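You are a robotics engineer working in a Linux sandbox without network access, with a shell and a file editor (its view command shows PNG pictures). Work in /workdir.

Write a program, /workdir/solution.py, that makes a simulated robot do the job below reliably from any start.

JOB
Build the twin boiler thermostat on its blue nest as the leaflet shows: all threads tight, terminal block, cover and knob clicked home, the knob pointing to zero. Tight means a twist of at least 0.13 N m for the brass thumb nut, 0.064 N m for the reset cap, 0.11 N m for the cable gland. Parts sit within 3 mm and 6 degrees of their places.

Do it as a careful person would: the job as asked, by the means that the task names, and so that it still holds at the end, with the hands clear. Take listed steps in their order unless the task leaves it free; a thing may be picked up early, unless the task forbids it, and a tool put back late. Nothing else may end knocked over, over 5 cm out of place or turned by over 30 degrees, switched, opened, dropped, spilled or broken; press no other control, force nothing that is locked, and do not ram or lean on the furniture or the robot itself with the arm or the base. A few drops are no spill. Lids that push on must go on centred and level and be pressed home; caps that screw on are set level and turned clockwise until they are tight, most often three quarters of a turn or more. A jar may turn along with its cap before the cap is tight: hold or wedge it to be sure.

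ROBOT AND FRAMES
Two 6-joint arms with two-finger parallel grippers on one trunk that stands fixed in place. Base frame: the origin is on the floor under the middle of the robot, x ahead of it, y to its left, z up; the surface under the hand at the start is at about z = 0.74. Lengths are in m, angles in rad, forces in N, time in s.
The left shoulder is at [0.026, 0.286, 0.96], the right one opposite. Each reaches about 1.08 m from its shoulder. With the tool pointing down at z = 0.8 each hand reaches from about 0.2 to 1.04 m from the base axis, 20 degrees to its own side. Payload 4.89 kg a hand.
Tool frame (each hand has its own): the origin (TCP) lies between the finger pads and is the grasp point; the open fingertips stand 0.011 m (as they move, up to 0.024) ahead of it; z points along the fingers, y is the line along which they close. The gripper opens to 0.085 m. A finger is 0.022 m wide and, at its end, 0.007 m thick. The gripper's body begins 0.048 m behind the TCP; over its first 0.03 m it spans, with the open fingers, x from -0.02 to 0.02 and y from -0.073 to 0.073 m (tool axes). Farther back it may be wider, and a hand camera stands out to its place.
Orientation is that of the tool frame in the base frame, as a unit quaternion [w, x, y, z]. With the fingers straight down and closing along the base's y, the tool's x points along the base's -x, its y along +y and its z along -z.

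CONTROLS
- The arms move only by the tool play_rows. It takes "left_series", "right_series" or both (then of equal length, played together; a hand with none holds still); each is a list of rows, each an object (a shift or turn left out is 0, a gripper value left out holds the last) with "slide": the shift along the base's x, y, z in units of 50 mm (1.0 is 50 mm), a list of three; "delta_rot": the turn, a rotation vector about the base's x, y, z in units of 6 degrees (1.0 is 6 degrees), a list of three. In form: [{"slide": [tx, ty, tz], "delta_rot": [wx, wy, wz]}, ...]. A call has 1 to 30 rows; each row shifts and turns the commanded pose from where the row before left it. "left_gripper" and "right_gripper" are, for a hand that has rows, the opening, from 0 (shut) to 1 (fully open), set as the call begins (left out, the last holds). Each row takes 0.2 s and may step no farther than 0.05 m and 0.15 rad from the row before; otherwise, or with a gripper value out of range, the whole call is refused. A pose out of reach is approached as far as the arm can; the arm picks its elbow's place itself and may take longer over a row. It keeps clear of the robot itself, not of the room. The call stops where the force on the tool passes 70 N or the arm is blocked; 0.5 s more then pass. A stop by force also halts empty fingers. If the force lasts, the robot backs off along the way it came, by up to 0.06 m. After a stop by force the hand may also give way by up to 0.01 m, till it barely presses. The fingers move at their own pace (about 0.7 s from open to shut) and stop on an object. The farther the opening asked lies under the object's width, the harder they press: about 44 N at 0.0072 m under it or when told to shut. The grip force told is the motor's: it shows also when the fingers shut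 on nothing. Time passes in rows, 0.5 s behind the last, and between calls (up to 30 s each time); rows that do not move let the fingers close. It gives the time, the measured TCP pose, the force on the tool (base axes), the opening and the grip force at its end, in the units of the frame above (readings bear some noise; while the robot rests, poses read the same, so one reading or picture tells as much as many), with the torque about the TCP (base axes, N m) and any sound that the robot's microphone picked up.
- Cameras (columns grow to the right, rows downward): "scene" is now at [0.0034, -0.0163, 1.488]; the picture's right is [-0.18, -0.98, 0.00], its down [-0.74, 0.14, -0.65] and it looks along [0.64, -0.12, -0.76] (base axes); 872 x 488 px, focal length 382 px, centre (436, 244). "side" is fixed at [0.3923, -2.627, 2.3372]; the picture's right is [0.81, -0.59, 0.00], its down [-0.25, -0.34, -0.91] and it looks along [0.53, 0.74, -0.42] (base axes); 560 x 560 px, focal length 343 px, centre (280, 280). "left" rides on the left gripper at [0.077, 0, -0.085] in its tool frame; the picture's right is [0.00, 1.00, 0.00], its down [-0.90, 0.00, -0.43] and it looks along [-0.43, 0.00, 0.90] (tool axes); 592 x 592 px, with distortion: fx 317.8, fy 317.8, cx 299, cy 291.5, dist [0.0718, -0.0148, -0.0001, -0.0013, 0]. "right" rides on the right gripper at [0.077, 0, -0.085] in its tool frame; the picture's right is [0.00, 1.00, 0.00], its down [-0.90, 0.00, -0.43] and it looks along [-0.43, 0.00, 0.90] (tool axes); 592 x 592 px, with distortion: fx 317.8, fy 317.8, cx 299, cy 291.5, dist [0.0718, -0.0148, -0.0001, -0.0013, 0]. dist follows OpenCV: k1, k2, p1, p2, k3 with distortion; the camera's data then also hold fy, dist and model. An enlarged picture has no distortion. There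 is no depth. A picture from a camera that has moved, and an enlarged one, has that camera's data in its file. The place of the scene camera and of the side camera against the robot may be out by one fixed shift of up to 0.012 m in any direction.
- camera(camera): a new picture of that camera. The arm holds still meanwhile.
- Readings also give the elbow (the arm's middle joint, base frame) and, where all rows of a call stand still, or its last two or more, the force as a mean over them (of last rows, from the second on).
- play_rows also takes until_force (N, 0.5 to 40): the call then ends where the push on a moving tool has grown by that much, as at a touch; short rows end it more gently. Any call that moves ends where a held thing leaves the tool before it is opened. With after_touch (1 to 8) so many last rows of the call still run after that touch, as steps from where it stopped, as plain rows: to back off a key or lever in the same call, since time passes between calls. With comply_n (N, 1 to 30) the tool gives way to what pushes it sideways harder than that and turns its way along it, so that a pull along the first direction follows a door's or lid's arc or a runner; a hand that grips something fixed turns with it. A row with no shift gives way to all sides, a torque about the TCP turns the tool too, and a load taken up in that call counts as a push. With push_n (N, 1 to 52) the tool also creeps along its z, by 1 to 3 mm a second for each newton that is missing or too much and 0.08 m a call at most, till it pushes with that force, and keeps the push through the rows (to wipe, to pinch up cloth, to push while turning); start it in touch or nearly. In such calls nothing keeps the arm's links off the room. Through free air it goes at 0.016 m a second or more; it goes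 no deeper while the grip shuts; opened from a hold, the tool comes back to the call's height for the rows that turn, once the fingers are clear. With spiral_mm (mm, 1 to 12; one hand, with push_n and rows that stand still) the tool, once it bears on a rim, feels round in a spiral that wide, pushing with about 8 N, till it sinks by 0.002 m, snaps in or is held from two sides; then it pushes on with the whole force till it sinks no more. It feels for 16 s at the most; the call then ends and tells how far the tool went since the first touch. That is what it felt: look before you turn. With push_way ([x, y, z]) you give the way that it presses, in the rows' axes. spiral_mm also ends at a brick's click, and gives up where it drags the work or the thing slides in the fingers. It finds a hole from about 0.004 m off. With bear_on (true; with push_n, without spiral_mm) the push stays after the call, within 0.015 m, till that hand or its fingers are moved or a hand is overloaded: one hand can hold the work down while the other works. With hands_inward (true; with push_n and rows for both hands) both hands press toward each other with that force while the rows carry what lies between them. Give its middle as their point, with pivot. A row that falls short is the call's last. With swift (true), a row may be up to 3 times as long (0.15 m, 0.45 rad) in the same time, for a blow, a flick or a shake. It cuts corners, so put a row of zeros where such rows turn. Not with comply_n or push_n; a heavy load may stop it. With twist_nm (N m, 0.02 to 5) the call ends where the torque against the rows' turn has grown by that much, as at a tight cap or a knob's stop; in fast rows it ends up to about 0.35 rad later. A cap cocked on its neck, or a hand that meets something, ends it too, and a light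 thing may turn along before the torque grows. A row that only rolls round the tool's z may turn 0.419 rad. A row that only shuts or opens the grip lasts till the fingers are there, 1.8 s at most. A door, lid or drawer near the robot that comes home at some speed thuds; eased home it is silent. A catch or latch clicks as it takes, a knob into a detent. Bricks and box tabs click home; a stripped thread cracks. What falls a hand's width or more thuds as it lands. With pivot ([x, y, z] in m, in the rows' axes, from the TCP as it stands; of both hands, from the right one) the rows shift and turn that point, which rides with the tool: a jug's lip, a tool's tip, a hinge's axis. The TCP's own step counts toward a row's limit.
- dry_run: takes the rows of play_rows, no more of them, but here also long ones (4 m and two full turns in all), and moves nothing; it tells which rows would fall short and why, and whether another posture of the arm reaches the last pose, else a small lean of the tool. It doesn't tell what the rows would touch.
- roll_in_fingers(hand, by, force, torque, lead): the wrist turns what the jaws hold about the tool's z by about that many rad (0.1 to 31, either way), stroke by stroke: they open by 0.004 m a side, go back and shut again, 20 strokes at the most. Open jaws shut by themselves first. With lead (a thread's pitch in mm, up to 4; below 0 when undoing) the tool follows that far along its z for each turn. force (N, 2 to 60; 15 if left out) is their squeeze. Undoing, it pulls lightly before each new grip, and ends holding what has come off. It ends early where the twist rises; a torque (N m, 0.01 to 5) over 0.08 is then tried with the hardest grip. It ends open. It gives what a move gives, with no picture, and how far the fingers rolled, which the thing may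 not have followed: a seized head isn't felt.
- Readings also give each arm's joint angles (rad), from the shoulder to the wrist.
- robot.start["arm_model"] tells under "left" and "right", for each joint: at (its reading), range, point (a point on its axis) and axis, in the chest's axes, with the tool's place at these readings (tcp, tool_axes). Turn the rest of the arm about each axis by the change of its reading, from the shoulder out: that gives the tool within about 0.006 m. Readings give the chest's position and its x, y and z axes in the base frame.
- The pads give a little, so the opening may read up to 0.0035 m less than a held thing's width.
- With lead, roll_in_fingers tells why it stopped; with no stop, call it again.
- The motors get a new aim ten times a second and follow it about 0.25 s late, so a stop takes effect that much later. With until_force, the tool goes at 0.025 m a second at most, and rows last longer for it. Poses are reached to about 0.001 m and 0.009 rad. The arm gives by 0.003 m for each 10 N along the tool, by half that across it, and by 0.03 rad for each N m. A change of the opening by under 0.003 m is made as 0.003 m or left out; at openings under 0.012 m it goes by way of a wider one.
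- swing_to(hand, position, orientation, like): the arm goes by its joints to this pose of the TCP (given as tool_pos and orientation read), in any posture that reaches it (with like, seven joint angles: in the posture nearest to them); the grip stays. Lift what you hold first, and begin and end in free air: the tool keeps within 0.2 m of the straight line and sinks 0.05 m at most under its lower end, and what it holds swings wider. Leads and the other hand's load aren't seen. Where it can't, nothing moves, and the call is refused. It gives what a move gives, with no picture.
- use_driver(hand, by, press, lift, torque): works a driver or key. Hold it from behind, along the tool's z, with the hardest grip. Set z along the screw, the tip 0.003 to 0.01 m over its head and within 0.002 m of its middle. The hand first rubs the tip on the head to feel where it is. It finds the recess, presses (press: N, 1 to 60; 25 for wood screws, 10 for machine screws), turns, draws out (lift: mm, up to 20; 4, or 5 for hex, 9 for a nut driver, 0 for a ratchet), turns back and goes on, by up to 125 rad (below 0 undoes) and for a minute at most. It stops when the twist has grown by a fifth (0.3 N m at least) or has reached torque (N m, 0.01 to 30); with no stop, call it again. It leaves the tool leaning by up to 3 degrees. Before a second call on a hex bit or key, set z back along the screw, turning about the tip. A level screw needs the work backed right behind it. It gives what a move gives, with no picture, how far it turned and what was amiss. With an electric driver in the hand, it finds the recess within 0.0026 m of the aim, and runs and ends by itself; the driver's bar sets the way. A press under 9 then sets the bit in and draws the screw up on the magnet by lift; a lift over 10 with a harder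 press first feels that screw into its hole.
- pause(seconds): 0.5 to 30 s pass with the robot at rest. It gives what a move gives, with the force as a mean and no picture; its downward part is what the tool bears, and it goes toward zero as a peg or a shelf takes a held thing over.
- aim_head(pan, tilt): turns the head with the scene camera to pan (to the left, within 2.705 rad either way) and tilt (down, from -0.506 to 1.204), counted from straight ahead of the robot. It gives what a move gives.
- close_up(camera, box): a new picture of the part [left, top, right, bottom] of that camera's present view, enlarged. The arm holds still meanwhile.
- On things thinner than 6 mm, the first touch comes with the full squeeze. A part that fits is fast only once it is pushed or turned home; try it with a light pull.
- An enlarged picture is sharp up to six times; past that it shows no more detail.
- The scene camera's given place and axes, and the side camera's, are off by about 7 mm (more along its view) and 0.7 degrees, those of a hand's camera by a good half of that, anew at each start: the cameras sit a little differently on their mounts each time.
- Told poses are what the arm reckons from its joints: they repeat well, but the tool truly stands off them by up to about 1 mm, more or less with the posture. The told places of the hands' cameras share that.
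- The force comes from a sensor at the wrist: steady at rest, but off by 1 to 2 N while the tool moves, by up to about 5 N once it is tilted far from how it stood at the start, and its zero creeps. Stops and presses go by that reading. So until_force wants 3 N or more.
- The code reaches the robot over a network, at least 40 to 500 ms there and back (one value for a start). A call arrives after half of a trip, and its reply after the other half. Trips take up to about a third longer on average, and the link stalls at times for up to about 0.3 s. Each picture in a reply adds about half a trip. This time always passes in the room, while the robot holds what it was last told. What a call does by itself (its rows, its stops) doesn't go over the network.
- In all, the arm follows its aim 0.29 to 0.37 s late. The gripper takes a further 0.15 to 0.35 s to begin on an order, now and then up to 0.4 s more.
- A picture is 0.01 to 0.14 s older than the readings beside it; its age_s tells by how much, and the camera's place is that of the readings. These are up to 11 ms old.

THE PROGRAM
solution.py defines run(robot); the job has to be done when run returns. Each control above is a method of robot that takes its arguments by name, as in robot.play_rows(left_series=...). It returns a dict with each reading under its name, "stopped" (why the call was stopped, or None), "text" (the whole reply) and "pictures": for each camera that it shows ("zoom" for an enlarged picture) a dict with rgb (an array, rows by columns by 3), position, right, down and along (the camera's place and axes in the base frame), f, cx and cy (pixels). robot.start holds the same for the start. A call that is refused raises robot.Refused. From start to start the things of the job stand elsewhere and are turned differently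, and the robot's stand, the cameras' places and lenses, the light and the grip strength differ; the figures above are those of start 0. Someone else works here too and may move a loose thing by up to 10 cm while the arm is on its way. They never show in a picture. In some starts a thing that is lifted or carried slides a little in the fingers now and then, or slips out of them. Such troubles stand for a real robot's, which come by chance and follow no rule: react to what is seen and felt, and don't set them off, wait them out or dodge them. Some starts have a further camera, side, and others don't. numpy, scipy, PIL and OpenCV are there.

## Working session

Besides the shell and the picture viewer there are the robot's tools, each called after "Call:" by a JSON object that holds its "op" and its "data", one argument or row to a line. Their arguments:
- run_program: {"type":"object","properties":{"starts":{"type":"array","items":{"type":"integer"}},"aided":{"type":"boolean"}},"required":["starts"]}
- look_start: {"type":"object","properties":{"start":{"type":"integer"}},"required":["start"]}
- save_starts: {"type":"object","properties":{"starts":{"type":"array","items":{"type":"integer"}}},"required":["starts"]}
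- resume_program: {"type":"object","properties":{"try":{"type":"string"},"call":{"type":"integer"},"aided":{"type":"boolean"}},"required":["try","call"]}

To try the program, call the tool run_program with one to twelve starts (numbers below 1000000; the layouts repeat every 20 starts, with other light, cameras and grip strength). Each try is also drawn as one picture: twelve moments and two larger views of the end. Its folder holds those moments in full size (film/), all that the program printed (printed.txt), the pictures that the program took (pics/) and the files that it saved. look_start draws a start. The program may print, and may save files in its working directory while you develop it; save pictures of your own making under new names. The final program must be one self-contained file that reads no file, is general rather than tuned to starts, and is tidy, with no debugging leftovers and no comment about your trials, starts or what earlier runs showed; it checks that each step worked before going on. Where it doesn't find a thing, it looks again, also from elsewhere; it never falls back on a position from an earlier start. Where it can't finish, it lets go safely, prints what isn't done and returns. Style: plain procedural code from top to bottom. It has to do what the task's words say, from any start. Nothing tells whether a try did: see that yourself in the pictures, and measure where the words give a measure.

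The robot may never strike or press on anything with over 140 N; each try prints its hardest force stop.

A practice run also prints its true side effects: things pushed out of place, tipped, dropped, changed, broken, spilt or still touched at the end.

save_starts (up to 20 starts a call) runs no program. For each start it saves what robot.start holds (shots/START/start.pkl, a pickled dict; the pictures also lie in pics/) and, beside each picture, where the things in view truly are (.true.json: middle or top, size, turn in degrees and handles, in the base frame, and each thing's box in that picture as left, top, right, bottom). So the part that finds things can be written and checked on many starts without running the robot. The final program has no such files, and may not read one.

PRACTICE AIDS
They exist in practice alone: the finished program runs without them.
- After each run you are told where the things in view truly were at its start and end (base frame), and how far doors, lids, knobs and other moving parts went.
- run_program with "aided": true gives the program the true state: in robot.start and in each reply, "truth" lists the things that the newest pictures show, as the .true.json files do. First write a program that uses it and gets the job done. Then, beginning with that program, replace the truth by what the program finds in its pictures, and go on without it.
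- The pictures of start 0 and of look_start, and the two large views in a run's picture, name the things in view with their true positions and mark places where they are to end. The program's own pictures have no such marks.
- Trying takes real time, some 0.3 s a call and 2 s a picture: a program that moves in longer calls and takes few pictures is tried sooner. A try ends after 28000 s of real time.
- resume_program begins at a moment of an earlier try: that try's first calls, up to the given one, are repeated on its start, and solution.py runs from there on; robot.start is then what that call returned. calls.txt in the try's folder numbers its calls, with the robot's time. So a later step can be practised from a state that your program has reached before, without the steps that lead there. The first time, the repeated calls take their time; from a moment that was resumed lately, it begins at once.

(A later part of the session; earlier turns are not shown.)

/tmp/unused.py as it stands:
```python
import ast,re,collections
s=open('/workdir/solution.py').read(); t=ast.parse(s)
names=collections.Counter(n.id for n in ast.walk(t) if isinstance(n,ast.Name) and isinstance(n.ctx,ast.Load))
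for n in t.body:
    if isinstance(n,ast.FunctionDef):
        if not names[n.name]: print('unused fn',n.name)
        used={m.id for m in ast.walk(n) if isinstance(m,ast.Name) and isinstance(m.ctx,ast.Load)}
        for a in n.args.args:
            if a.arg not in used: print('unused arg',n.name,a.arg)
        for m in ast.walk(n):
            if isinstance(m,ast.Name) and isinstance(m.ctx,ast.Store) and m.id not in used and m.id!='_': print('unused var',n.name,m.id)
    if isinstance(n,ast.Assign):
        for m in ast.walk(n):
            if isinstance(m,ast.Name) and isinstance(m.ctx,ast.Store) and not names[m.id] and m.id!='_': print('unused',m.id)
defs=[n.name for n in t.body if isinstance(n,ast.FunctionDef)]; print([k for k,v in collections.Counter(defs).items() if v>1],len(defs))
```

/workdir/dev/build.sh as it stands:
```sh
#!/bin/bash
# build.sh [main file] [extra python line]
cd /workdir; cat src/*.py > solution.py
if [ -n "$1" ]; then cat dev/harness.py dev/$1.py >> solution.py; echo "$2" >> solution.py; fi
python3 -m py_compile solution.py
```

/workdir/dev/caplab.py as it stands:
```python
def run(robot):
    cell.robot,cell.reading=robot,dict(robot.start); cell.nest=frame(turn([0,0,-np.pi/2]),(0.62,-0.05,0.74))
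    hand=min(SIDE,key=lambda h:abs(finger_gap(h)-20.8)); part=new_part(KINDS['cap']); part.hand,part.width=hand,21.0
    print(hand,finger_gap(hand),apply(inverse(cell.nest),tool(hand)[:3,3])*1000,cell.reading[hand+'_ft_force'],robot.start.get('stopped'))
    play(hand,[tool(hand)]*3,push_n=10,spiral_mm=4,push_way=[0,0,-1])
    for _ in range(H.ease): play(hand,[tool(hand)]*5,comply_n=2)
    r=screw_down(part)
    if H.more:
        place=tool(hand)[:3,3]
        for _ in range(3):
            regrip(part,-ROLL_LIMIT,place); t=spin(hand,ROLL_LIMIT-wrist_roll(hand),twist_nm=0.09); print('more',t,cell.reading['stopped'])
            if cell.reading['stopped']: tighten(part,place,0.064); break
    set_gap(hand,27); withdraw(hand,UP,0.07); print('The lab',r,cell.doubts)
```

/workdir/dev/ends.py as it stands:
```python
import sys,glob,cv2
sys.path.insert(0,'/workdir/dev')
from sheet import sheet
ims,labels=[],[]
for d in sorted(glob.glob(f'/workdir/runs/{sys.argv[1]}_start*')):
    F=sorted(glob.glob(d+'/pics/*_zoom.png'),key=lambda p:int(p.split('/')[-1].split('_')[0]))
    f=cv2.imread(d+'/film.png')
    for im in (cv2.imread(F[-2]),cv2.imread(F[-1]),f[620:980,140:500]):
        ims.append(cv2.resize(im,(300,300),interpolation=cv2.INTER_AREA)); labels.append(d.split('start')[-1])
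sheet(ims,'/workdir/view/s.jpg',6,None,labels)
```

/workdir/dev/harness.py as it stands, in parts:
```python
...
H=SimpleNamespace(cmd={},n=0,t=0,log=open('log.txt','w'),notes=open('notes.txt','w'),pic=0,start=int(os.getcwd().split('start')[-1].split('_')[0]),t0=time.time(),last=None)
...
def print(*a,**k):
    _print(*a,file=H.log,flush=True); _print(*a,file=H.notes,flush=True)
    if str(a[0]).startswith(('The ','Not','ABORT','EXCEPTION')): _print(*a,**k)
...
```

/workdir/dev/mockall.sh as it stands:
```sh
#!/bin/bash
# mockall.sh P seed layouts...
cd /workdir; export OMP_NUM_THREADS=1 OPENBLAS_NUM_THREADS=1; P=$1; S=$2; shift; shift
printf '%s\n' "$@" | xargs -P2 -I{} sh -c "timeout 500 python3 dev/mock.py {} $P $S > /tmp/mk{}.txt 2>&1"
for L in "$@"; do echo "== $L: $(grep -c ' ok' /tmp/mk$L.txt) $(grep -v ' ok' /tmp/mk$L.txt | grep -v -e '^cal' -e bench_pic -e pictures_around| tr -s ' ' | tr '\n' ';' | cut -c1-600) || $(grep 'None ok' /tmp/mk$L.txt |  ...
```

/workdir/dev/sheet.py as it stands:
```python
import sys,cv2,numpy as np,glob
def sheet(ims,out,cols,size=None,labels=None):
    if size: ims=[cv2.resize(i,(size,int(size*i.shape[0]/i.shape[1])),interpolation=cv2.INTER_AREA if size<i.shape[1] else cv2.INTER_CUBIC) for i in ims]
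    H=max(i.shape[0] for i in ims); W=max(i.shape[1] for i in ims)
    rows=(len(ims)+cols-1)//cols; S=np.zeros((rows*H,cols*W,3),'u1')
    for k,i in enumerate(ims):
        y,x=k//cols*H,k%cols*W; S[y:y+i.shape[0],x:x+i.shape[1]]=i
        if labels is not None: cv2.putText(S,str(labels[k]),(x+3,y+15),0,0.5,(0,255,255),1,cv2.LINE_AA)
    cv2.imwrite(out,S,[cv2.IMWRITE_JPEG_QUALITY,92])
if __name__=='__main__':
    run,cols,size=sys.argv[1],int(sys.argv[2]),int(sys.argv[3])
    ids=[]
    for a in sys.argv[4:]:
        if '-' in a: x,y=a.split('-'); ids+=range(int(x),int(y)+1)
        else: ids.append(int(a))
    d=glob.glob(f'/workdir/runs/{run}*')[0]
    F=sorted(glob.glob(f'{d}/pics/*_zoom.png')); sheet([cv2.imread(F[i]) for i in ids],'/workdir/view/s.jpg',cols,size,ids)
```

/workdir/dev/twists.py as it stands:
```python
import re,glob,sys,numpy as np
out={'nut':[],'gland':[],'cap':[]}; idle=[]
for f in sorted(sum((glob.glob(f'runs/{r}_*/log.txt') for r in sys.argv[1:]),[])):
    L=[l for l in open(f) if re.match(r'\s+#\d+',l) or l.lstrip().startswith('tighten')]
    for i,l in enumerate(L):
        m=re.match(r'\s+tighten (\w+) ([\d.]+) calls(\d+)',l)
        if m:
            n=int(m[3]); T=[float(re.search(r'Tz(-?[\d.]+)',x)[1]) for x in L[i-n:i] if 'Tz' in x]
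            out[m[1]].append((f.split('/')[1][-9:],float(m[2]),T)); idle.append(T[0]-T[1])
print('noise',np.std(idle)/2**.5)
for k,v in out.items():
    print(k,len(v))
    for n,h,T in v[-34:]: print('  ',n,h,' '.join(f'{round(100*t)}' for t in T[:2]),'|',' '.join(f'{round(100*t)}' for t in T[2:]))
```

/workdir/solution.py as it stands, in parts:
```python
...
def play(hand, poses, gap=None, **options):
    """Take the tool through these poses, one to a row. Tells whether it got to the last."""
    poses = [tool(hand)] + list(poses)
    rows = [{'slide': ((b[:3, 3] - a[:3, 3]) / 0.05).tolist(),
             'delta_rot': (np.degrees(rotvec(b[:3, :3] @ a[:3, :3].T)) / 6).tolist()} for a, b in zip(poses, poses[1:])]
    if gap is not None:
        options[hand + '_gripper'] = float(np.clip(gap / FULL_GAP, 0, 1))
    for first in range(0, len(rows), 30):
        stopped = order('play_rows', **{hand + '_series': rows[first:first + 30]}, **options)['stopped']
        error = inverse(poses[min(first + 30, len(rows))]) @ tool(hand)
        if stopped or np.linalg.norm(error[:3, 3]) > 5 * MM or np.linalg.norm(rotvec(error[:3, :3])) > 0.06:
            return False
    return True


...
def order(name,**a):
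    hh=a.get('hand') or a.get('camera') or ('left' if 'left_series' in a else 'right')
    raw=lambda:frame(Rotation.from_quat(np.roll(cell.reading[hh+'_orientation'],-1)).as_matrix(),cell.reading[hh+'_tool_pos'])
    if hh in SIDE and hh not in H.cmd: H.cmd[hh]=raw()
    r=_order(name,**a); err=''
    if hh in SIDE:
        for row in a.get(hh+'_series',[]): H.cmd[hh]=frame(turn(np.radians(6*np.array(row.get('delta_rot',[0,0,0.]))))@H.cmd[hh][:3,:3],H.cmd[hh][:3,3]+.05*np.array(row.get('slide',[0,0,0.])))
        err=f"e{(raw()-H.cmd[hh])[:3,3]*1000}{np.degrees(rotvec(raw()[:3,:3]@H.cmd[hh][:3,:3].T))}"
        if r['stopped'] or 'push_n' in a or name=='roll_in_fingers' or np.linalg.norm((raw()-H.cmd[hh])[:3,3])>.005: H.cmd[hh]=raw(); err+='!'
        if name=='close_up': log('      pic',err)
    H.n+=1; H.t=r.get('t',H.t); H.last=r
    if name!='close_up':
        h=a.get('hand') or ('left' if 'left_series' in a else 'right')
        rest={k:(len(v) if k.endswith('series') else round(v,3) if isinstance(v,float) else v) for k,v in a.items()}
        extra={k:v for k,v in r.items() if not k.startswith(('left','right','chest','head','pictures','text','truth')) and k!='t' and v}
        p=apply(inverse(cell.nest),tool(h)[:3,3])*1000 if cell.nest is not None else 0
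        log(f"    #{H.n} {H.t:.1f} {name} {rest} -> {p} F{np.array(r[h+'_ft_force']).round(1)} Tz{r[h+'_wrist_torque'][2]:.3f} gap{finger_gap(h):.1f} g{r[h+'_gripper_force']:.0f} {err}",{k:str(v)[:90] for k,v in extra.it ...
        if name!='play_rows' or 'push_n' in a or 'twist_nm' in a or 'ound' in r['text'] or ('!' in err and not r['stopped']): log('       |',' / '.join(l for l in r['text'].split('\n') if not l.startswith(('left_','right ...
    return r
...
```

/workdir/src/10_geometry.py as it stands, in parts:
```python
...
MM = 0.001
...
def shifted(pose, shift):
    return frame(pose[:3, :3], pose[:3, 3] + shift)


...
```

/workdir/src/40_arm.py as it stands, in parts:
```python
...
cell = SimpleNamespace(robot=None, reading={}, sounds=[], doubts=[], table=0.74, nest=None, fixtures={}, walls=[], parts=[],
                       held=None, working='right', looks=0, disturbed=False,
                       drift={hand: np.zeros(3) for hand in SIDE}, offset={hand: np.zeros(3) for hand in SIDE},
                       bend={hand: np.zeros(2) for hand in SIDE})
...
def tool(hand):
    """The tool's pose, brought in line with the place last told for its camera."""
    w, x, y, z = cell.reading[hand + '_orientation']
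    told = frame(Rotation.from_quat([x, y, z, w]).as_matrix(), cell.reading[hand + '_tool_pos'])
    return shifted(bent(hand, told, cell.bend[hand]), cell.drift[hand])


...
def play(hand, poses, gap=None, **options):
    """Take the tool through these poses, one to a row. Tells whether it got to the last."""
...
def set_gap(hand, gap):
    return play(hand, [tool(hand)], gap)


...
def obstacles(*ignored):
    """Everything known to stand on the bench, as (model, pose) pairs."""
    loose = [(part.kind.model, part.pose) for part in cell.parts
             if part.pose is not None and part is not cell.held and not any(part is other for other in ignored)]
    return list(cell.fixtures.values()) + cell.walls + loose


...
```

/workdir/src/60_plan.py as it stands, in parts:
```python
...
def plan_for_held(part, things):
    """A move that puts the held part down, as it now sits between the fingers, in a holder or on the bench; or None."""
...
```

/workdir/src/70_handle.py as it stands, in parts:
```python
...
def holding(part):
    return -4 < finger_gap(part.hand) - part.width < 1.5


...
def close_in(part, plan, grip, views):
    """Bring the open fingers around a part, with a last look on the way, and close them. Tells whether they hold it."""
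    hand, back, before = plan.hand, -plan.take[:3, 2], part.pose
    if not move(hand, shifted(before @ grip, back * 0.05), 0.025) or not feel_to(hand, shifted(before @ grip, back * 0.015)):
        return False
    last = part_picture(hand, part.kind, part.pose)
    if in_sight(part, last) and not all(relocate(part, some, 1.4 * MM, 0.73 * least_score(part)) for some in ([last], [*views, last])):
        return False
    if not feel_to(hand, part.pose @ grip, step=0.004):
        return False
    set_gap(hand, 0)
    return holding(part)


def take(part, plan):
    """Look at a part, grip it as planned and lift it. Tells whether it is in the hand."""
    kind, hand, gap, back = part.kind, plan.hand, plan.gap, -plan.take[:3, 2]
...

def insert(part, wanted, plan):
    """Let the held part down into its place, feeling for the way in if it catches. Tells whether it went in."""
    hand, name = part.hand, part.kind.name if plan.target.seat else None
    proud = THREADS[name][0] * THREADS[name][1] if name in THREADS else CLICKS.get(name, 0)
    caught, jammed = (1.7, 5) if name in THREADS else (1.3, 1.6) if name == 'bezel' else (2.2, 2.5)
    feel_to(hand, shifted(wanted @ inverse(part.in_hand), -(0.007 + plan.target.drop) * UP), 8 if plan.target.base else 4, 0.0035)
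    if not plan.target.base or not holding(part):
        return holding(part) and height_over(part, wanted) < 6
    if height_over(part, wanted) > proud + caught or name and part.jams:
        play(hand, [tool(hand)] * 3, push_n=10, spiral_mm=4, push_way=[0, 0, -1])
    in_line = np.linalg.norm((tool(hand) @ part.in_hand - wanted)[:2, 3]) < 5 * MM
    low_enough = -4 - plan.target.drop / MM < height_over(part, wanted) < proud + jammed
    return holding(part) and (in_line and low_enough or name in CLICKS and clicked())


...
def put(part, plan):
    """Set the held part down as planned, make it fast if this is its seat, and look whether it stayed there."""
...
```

Call:
{"op": "resume_program", "data": {
  "try": "032_start121",
  "call": 706
}}

```text
start 121: the program ran to its end; ended at 1380 s after 86 calls; force stops 0; side effects: none; picture: runs/035_start121/film.png
truly, at the start (base frame, m): thermostat chassis middle [0.511, 0.02, 0.78], turned 151.0 degrees; bulb sensor middle [0.852, 0.282, 0.751], turned 7.0 degrees; ceramic switch deck middle [0.792, 0.454, 0.755], turned -79.0 degrees; copper contact blade middle [0.45, 0.303, 0.744], turned 128.0 degrees; return spring middle [0.522, -0.459, 0.747], turned 74.0 degrees; bulb sensor middle [0.693, 0.007, 0.751], turned 57.0 degrees; ceramic switch deck middle [0.606, 0.213, 0.755], turned 150.0 degrees; push pin middle [0.779, 0.039, 0.75], turned 63.0 degrees; copper contact blade middle [0.636, 0.112, 0.744], turned -57.0 degrees; return spring middle [0.75, -0.25, 0.747], turned 152.0 degrees; spindle bridge middle [0.784, -0.154, 0.758], turned 87.0 degrees; dial bezel middle [0.641, -0.471, 0.744], turned 159.0 degrees; terminal block middle [0.476, -0.311, 0.748], turned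 30.0 degrees; brass thumb nut middle [0.461, -0.103, 0.745], turned -136.0 degrees; brass thumb nut middle [0.549, -0.064, 0.745], turned -152.0 degrees; thermostat cover middle [0.827, -0.425, 0.769], turned 13.0 degrees
truly, at the end (base frame, m): thermostat chassis middle [0.62, -0.05, 0.845], turned -90.0 degrees; spindle bridge middle [0.62, -0.039, 0.885], turned -90.0 degrees; dial bezel middle [0.641, -0.471, 0.744], turned 159.0 degrees; thermostat cover middle [0.62, -0.05, 0.854], turned -90.0 degrees; pointer knob middle [0.521, -0.132, 0.75], turned -87.0 degrees; reset cap middle [0.62, -0.062, 0.895], turned -98.0 degrees; cable gland middle [0.62, -0.114, 0.898], turned -33.0 degrees; twin thermostat leaflet middle [0.95, -0.112, 0.873], turned -90.0 degrees
The lab True []
```

```bash
cd /workdir; cat runs/035_start121/notes.txt; python3 dev/twists.py 035; grep -e '^ *#[0-9]* ' runs/035_start121/log.txt | head -22 | cut -c1-220| sed "s/play_rows //; s/'left_series'/L/; s/'right_series'/R/"
```

```text
right 20.9 [ 11.1   1.2 181.8] [0.1, 0.4, 0.1] stopped in row 5 (right hand): the force on the tool changed by as much as was asked; the commanded pose now lies on the row's line, as far along as the tool got
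      tighten cap 0.000 calls12
      tighten cap 0.083 calls29
      tighten cap 0.000 calls12
      tighten cap 0.122 calls7
      screw cap True turned 4.73
The lab True []
noise 0.010458250331675942
nut 0
gland 0
cap 4
   _start121 0.0 0 0 | 3 3 1 1 2 5 2 0 1 1
   _start121 0.083 0 -3 | -3 5 3 3 1 1 0 2 2 2 2 1 2 2 0 1 0 2 1 1 1 2 2 0 2 1 3
   _start121 0.0 2 1 | 1 3 0 3 -1 4 3 2 5 3
   _start121 0.122 -1 0 | 1 6 6 9 11
    #1 1237.8 {R: 3, 'push_n': 10, 'spiral_mm': 4, 'push_way': [0, 0, -1]} -> [ 12.7   1.1 179.9] F[-4.  17.   7.1] Tz0.010 gap20.9 g48 e[-0.1 -1.6 -1.9][0.89 0.23 0.23]! {'the right tool went sinc
    #2 1239.5 {R: 5, 'comply_n': 2} -> [ 12.8   1.2 179.9] F[-3.8 16.8  7.1] Tz0.000 gap20.9 g47 e[ 0.1 -0.1  0. ][0. 0. 0.] 
    #3 1241.2 {R: 5, 'comply_n': 2} -> [ 12.8   1.2 180. ] F[-3.8 15.2  6.9] Tz0.000 gap20.9 g48 e[ 0.1 -0.1  0.1][-0.11 -0.02  0.  ] 
    #4 1243.7 {R: 7, 'twist_nm': 0.09} -> [ 13.3   1.7 180. ] F[-3.2 14.1  7.5] Tz0.030 gap20.9 g48 e[ 0.6 -0.6  0.1][1.57 0.31 0.21] 
    #5 1245.8 {R: 1, 'right_gripper': 0.312} -> [ 12.8   0.8 179.5] F[ 0.  -0.1 -0.5] Tz0.010 gap26.7 g0 e[-0.3 -0.1 -0.4][1.07 0.02 0.1 ] 
    #6 1249.3 {R: 14} -> [ 16.6   1.8 176.5] F[-1.7  6.8 -0.1] Tz0.020 gap27.5 g3 e[ 0.7 -3.9 -3.4][ 1.43 -0.32  0.14]! 
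    #7 1251.3 {R: 3, 'right_gripper': 0.153} -> [ 14.8   2.7 179.6] F[ 0.   0.1 -0.3] Tz0.010 gap20.9 g48 e[ 1.5  -2.    0.04][-0.35  0.11 -0.23] 
    #8 1254.8 {R: 14, 'twist_nm': 0.09} -> [ 14.9   2.7 179.6] F[ 0.2  0.6 -0.1] Tz0.010 gap20.9 g47 e[ 1.5  -2.1   0.04][-0.49 -0.21 -0.31] 
    #9 1256.1 {R: 1, 'right_gripper': 0.312} -> [ 14.8   2.9 179.6] F[-0.1  0.2 -0.3] Tz0.010 gap26.7 g0 e[ 1.7  -2.    0.04][-0.39 -0.17 -0.56] 
    #10 1259.7 {R: 14} -> [ 14.7   2.8 179.4] F[ 0.1  0.3 -0.4] Tz0.000 gap26.7 g0 e[ 1.6  -1.9  -0.16][-0.62  0.25 -0.41] 
    #11 1261.6 {R: 3, 'right_gripper': 0.153} -> [ 12.9   0.7 178.5] F[0.2 0.3 0.3] Tz0.010 gap20.9 g47 e[ 1.1  -2.   -0.32][-0.62  0.25 -0.41] 
    #12 1265.1 {R: 14, 'twist_nm': 0.09} -> [ 12.9   0.3 178.3] F[-0.7  1.3  0. ] Tz0.020 gap20.9 g39 e[ 0.7  -2.   -0.52][-0.68 -0.38 -0.57] 
    #13 1266.8 {R: 1, 'right_gripper': 0.312} -> [ 13.    1.1 178.6] F[ 0.2  0.3 -0.4] Tz0.000 gap26.7 g0 e[ 1.5  -2.1  -0.22][-0.28 -0.12 -0.56] 
    #14 1270.5 {R: 14} -> [ 13.    1.1 178.7] F[ 0.1  0.3 -0.2] Tz0.010 gap26.7 g0 e[ 1.5  -2.1  -0.12][-0.46  0.06 -0.41] 
    #15 1272.6 {R: 3, 'right_gripper': 0.153} -> [ 12.4   1.  178.1] F[0.6 3.3 2.3] Tz0.010 gap20.9 g47 e[ 1.3  -1.7   0.23][-0.34 -0.06 -0.3 ] 
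    #16 1276.1 {R: 14, 'twist_nm': 0.09} -> [ 12.4   1.5 177.6] F[-0.1  3.3 -0.2] Tz0.020 gap20.9 g46 e[ 1.8  -1.7  -0.27][-0.73 -0.41 -0.85] 
    #17 1277.4 {R: 1, 'right_gripper': 0.312} -> [ 13.1   1.4 177.6] F[ 0.  -0.1 -0.2] Tz0.000 gap26.7 g0 e[ 1.7  -2.4  -0.27][-0.22 -0.12 -0.74] 
    #18 1279.1 {R: 5} -> [ 13.2   1.  177.5] F[-0.1  0.  -0.2] Tz0.000 gap26.7 g0 e[ 1.3  -2.5  -0.37][ 0.41 -0.36 -0.53] 
    #19 1281.0 {R: 3, 'right_gripper': 0.153} -> [ 12.7   1.4 177.6] F[-0.3 -0.6  2.3] Tz0.030 gap20.9 g48 e[ 1.5  -2.4   0.23][ 0.31 -0.32 -0.53] 
    #20 1282.3 {R: 3} -> [ 12.7   1.3 177.6] F[ 0.2 -0.3  2.5] Tz0.030 gap20.9 g47 e[ 1.4  -2.4   0.23][ 0.3  -0.4  -0.46] 
    #21 1283.6 {R: 3} -> [ 12.7   1.3 177.6] F[ 0.1 -0.5  2.2] Tz0.010 gap20.9 g47 e[ 1.4  -2.4   0.23][ 0.28 -0.48 -0.37] 
    #22 1284.9 {R: 3} -> [ 12.8   1.3 177.6] F[ 0.2 -0.1  2.6] Tz0.010 gap20.9 g48 e[ 1.4  -2.5   0.23][ 0.31 -0.45 -0.53] 
```

```bash
cd /workdir; python3 - <<'E'
p='src/70_handle.py'; s=open(p).read()
s=s.replace('''def insert(part, wanted, plan):
''','''def feel_round(hand):
    """Feel for the way in with the held part; if the hand then still strains against something, ease it back by the arm's give."""
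    play(hand, [tool(hand)] * 3, push_n=10, spiral_mm=4, push_way=[0, 0, -1])
    if not cell.reading['stopped']:
        play(hand, [shifted(tool(hand), 0.22 * MM * np.array(cell.reading[hand + '_ft_force']))] * 3)


def insert(part, wanted, plan):
''')
s=s.replace('''part.jams:
        play(hand, [tool(hand)] * 3, push_n=10, spiral_mm=4, push_way=[0, 0, -1])
''','''part.jams:
        feel_round(hand)
''')
open(p,'w').write(s)
p='dev/caplab.py'; s=open(p).read()
s=s.replace("    play(hand,[tool(hand)]*3,push_n=10,spiral_mm=4,push_way=[0,0,-1])\n","    feel_round(hand)\n").replace("    for _ in range(H.ease): play(hand,[tool(hand)]*5,comply_n=2)\n",""); open(p,'w').write(s)
E
grep -n "feel_round" src/*.py; dev/build.sh caplab 'H.more=0'
```

```text
src/70_handle.py:313:def feel_round(hand):
src/70_handle.py:329:        feel_round(hand)
```

Call:
{"op": "resume_program", "data": {
  "try": "032_start121",
  "call": 706
}}

```text
start 121: the program ran to its end; ended at 1284 s after 21 calls; force stops 0; side effects: none; picture: runs/036_start121/film.png
truly, at the start (base frame, m): thermostat chassis middle [0.511, 0.02, 0.78], turned 151.0 degrees; bulb sensor middle [0.852, 0.282, 0.751], turned 7.0 degrees; ceramic switch deck middle [0.792, 0.454, 0.755], turned -79.0 degrees; copper contact blade middle [0.45, 0.303, 0.744], turned 128.0 degrees; return spring middle [0.522, -0.459, 0.747], turned 74.0 degrees; bulb sensor middle [0.693, 0.007, 0.751], turned 57.0 degrees; ceramic switch deck middle [0.606, 0.213, 0.755], turned 150.0 degrees; push pin middle [0.779, 0.039, 0.75], turned 63.0 degrees; copper contact blade middle [0.636, 0.112, 0.744], turned -57.0 degrees; return spring middle [0.75, -0.25, 0.747], turned 152.0 degrees; spindle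 bridge middle [0.784, -0.154, 0.758], turned 87.0 degrees; dial bezel middle [0.641, -0.471, 0.744], turned 159.0 degrees; terminal block middle [0.476, -0.311, 0.748], turned 30.0 degrees; brass thumb nut middle [0.461, -0.103, 0.745], turned -136.0 degrees; brass thumb nut middle [0.549, -0.064, 0.745], turned -152.0 degrees; thermostat cover middle [0.827, -0.425, 0.769], turned 13.0 degrees
truly, at the end (base frame, m): thermostat chassis middle [0.62, -0.05, 0.845], turned -90.0 degrees; spindle bridge middle [0.62, -0.039, 0.885], turned -90.0 degrees; dial bezel middle [0.641, -0.471, 0.744], turned 159.0 degrees; thermostat cover middle [0.62, -0.05, 0.854], turned -90.0 degrees; pointer knob middle [0.521, -0.132, 0.75], turned -87.0 degrees; reset cap middle [0.62, -0.062, 0.895], turned 1.0 degrees; cable gland middle [0.62, -0.114, 0.898], turned -33.0 degrees; twin thermostat leaflet middle [0.95, -0.112, 0.873], turned -90.0 degrees
The lab True []
```

```bash
cd /workdir; cat runs/036_start121/notes.txt; python3 dev/twists.py 036; grep -e '^ *#[0-9]* ' runs/036_start121/log.txt | head -22 | cut -c1-190| sed "s/play_rows //; s/'left_series'/L/; s/'right_series'/R/"
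```

```text
right 20.9 [ 11.1   1.2 181.8] [0.1, 0.4, 0.1] stopped in row 5 (right hand): the force on the tool changed by as much as was asked; the commanded pose now lies on the row's line, as far along as the tool got
      tighten cap 0.140 calls4
      screw cap True turned 3.15
The lab True []
noise 0.0
nut 0
gland 0
cap 1
   _start121 0.14 1 -2 | 0 12
    #1 1237.8 {R: 3, 'push_n': 10, 'spiral_mm': 4, 'push_way': [0, 0, -1]} -> [ 12.7   1.1 179.9] F[-4.  17.   7.1] Tz0.010 gap20.9 g48 e[-0.1 -1.6 -1.9][0.89 0.23 0.2
    #2 1239.1 {R: 3} -> [ 12.4   1.1 179.9] F[-2.   8.3  3.3] Tz0.000 gap20.9 g48 e[ 0.88 -3.44 -1.56][-0.47  0.05 -0.11] 
    #3 1241.2 {R: 7, 'twist_nm': 0.09} -> [ 12.6   1.  179.6] F[-3.3  5.9  3.8] Tz0.030 gap20.9 g47 e[ 0.78 -3.64 -1.86][1.05 0.39 0.2 ] 
    #4 1242.9 {R: 1, 'right_gripper': 0.312} -> [ 12.6   0.7 179.6] F[-0.1  0.4 -0.4] Tz0.020 gap26.7 g0 e[ 0.48 -3.64 -1.86][ 1.09  0.28 -0.06] 
    #5 1246.4 {R: 14} -> [ 15.1   2.3 177.6] F[ 0.7  1.4 -0.4] Tz0.000 gap26.7 g0 e[ 2.08 -6.14 -3.86][ 0.89 -0.18 -0.35]! 
    #6 1249.2 {R: 3, 'right_gripper': 0.153} -> [ 12.    1.2 178.3] F[ 0.8  3.1 -2.8] Tz0.040 gap20.9 g47 e[ 0.1   0.4  -1.16][ 0.23 -0.11  0.11] 
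    #7 1252.7 {R: 14, 'twist_nm': 0.09} -> [ 12.    1.  178.2] F[-0.5  0.9 -3.7] Tz0.020 gap20.9 g48 e[-0.1   0.4  -1.26][ 0.07 -0.08 -0.05] 
    #8 1254.8 {R: 1, 'right_gripper': 0.312} -> [ 12.    1.3 179.5] F[-0.1  0.3 -0.1] Tz0.000 gap26.4 g0 e[0.2  0.4  0.04][ 0.04  0.03 -0.16] 
    #9 1258.3 {R: 14} -> [ 12.3   1.4 179.8] F[ 0.1 -0.1  0.2] Tz0.000 gap26.7 g0 e[0.3  0.1  0.34][0.02 0.24 0.29] 
    #10 1260.2 {R: 3, 'right_gripper': 0.153} -> [ 12.1   1.3 179.2] F[0.1 3.4 2.2] Tz0.000 gap20.9 g47 e[0.5  0.4  0.98][ 0.14  0.13 -0.17] 
    #11 1263.8 {R: 14, 'twist_nm': 0.09} -> [ 12.1   1.2 178.5] F[ 1.   3.4 -0.2] Tz0.030 gap20.9 g48 e[0.4  0.4  0.28][ 0.13 -0.48 -0.24] 
    #12 1265.0 {R: 1, 'right_gripper': 0.312} -> [ 12.3   1.4 178.5] F[ 0.  -0.1 -0.2] Tz-0.010 gap26.4 g0 e[0.6  0.2  0.28][ 0.13 -0.12  0.02] 
    #13 1268.6 {R: 14} -> [ 12.2   1.  178.6] F[ 0.4  0.4 -0.1] Tz0.010 gap26.4 g0 e[0.2  0.3  0.38][ 0.08 -0.1  -0.04] 
    #14 1269.9 {R: 3, 'right_gripper': 0.153} -> [ 12.1   1.  178.1] F[0.9 3.1 0.3] Tz0.010 gap20.9 g48 e[0.1  0.6  0.83][ 0.19 -0.09  0.07] 
    #15 1274.1 {R: 14, 'twist_nm': 0.09} -> [ 12.1   0.5 177.1] F[-0.4  1.   0. ] Tz-0.100 gap20.3 g47 e[-0.4   0.6  -0.17][-0.11 -0.61  1.75]! {'stopped': 'stopped in
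    #16 1275.4 {R: 1, 'right_gripper': 0.312} -> [ 12.2   0.5 177.1] F[-0.1  0.1 -0.2] Tz0.010 gap26.7 g0 e[ 0.  -0.1  0. ][-0.   -0.    0.11] 
    #17 1277.1 {R: 5} -> [ 12.1   0.4 177. ] F[-0.1  0.3 -0.1] Tz-0.020 gap26.7 g0 e[-0.1  0.  -0.1][-0.26  0.09  0.43] 
    #18 1279.6 {R: 3, 'right_gripper': 0.153} -> [ 12.2   1.5 177.3] F[ 0.1  0.3 -0.1] Tz0.000 gap20.9 g47 e[0.3 0.2 0.3][-0.3  -0.02  0.43] 
    #19 1280.9 {R: 3} -> [ 12.3   1.5 177.2] F[-0.3  0.1  0.1] Tz0.120 gap20.9 g47 e[0.3 0.1 0.2][-0.3  -0.01  0.39] 
    #20 1282.2 {R: 1, 'right_gripper': 0.318} -> [ 12.3   1.5 177.3] F[-0.3  0.4 -0.1] Tz0.020 gap26.7 g0 e[0.3 0.1 0.3][-0.3  -0.01  0.39] 
    #21 1284.3 {R: 7} -> [ 12.4   1.2 247. ] F[ 0.1 -0.1 -0.6] Tz0.000 gap26.7 g0 e[-0.  0. -0.][-0.3  -0.01  0.39] 
```

```bash
cd /workdir; export OMP_NUM_THREADS=1 OPENBLAS_NUM_THREADS=1; python3 - <<'E'
p='src/70_handle.py'; s=open(p).read()
old='''    if not cell.reading['stopped']:
        play(hand, [shifted(tool(hand), 0.22 * MM * np.array(cell.reading[hand + '_ft_force']))] * 3)
'''
new='''    for _ in range(0 if cell.reading['stopped'] else 2):
        play(hand, [shifted(tool(hand), 0.2 * MM * np.array(cell.reading[hand + '_ft_force']))] * 3)
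'''
assert old in s; s=s.replace(old,new)
old='''    set_gap(hand, 0)
    plan = holding(part) and plan_for_held(part, obstacles())
    if plan:
        put(part, plan)
'''
new='''    set_gap(hand, 0)
    if not holding(part):
        print(f'The {part.kind.name} has slipped from the fingers.')
    elif plan := plan_for_held(part, obstacles()):
        put(part, plan)
'''
assert old in s; s=s.replace(old,new)
open(p,'w').write(s)
E
python3 --version; grep -c ":=" src/*.py; dev/build.sh caplab 'H.more=0'
```

```text
Python 3.13.15
src/10_geometry.py:0
src/20_models.py:0
src/25_kinds.py:0
src/30_edges.py:0
src/40_arm.py:0
src/50_find.py:0
src/55_bench.py:0
src/60_plan.py:0
src/65_look.py:0
src/70_handle.py:1
src/80_job.py:0
```

Call:
{"op": "resume_program", "data": {
  "try": "032_start121",
  "call": 706
}}

```text
start 121: the program ran to its end; ended at 1288 s after 26 calls; force stops 0; side effects: none; picture: runs/037_start121/film.png
truly, at the start (base frame, m): thermostat chassis middle [0.511, 0.02, 0.78], turned 151.0 degrees; bulb sensor middle [0.852, 0.282, 0.751], turned 7.0 degrees; ceramic switch deck middle [0.792, 0.454, 0.755], turned -79.0 degrees; copper contact blade middle [0.45, 0.303, 0.744], turned 128.0 degrees; return spring middle [0.522, -0.459, 0.747], turned 74.0 degrees; bulb sensor middle [0.693, 0.007, 0.751], turned 57.0 degrees; ceramic switch deck middle [0.606, 0.213, 0.755], turned 150.0 degrees; push pin middle [0.779, 0.039, 0.75], turned 63.0 degrees; copper contact blade middle [0.636, 0.112, 0.744], turned -57.0 degrees; return spring middle [0.75, -0.25, 0.747], turned 152.0 degrees; spindle bridge middle [0.784, -0.154, 0.758], turned 87.0 degrees; dial bezel middle [0.641, -0.471, 0.744], turned 159.0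 degrees; terminal block middle [0.476, -0.311, 0.748], turned 30.0 degrees; brass thumb nut middle [0.461, -0.103, 0.745], turned -136.0 degrees; brass thumb nut middle [0.549, -0.064, 0.745], turned -152.0 degrees; thermostat cover middle [0.827, -0.425, 0.769], turned 13.0 degrees
truly, at the end (base frame, m): thermostat chassis middle [0.62, -0.05, 0.845], turned -90.0 degrees; spindle bridge middle [0.62, -0.039, 0.885], turned -90.0 degrees; dial bezel middle [0.641, -0.471, 0.744], turned 159.0 degrees; thermostat cover middle [0.62, -0.05, 0.854], turned -90.0 degrees; pointer knob middle [0.521, -0.132, 0.75], turned -87.0 degrees; reset cap middle [0.62, -0.062, 0.895], turned -4.0 degrees; cable gland middle [0.62, -0.114, 0.898], turned -33.0 degrees; twin thermostat leaflet middle [0.95, -0.112, 0.873], turned -90.0 degrees
The lab True []
```

```bash
cd /workdir; export OMP_NUM_THREADS=1 OPENBLAS_NUM_THREADS=1; cat runs/037_start121/notes.txt | tail -4; python3 dev/twists.py 037 | tail -2; grep -e '^ *#[0-9]* ' runs/037_start121/log.txt | head -8 | cut -c1-150| sed "s/play_rows //; s/'left_series'/L/; s/'right_series'/R/"; dev/build.sh; python3 /tmp/unused.py; awk 'length>140' solution.py | head; timeout 500 dev/mockall.sh 0.03 2 3 12 2>&1 | tail; dev/build.sh; tail -3 solution.py; grep -c "HARNESS" solution.py
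```

```text
right 20.9 [ 11.1   1.2 181.8] [0.1, 0.4, 0.1] stopped in row 5 (right hand): the force on the tool changed by as much as was asked; the commanded pose now lies on the row's line, as far along as the tool got
      tighten cap 0.188 calls8
      screw cap True turned 3.04
The lab True []
cap 1
   _start121 0.188 1 3 | 2 10 11 12 12 22
    #1 1237.8 {R: 3, 'push_n': 10, 'spiral_mm': 4, 'push_way': [0, 0, -1]} -> [ 12.7   1.1 179.9] F[-4.  17.   7.1] Tz0.010 gap
    #2 1239.1 {R: 3} -> [ 12.4   1.1 179.9] F[-2.1  8.2  3.3] Tz0.010 gap20.9 g48 e[ 0.8  -3.1  -1.42][-0.47  0.05 -0.11] 
    #3 1240.3 {R: 3} -> [ 12.2   1.1 179.8] F[-2.5  5.6  3.6] Tz0.010 gap20.9 g48 e[ 1.22 -4.54 -2.18][-0.58  0.04 -0.23]! 
    #4 1242.5 {R: 7, 'twist_nm': 0.09} -> [ 12.5   1.1 179.7] F[-2.8  2.1  2. ] Tz0.020 gap20.9 g48 e[ 0.  -0.3 -0.1][0.6  0.23
    #5 1244.2 {R: 1, 'right_gripper': 0.312} -> [ 12.5   0.8 179.6] F[ 0.4  0.6 -0.2] Tz0.000 gap26.7 g0 e[-0.3 -0.3 -0.2][0.53
    #6 1247.8 {R: 14} -> [ 13.7   1.9 178.4] F[0.  0.6 0. ] Tz0.030 gap26.7 g0 e[ 0.8 -1.5 -1.4][0.2  0.03 0.11] 
    #7 1249.7 {R: 3, 'right_gripper': 0.153} -> [ 11.7   1.6 178.7] F[ 0.9  0.4 -0.3] Tz0.020 gap20.9 g47 e[ 1.3  -1.   -2.06][
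    #8 1253.2 {R: 14, 'twist_nm': 0.09} -> [ 11.2   1.5 178.1] F[-0.1  3.1 -0.4] Tz0.030 gap20.9 g48 e[ 1.2  -0.5  -2.66][ 0.32
unused var colour_spots vote
unused var colour_spots vote
unused fn run
[] 226
== 3: 30  move_away sensor ; dump /tmp/noplan3_51.pkl; check; set_aside pin ; check; set_aside knob ; check;[771 t1146 r153] knob right -> nest TAKE FAILED; look_for knob ;The thermostat is built.;rss 202; || sensor deck cover cover cap  [788 t1176 r155] knob right -> nest ok
== 12: 30 [162 t242 r34] deck right -> nest TAKE FAILED; look_for deck ; check; set_aside spring ; check; set_aside nut ; check; check; press_on cover ; set_aside cap ; check;The thermostat is built.;rss 206; || sensor cover cover gland  [766 t1152 r124] knob right -> nest ok
        print('The thermostat is built.')
    for doubt in cell.doubts:
        print('Not sure to be done:', doubt)
0
```

```bash
cd /workdir; dev/build.sh; cp solution.py keep/solution038.py; mkdir -p keep/src038; cp src/*.py keep/src038/; md5sum solution.py
```

```text
2ec441e61ebb1cca73a9dd8b8739ffaa  solution.py
```

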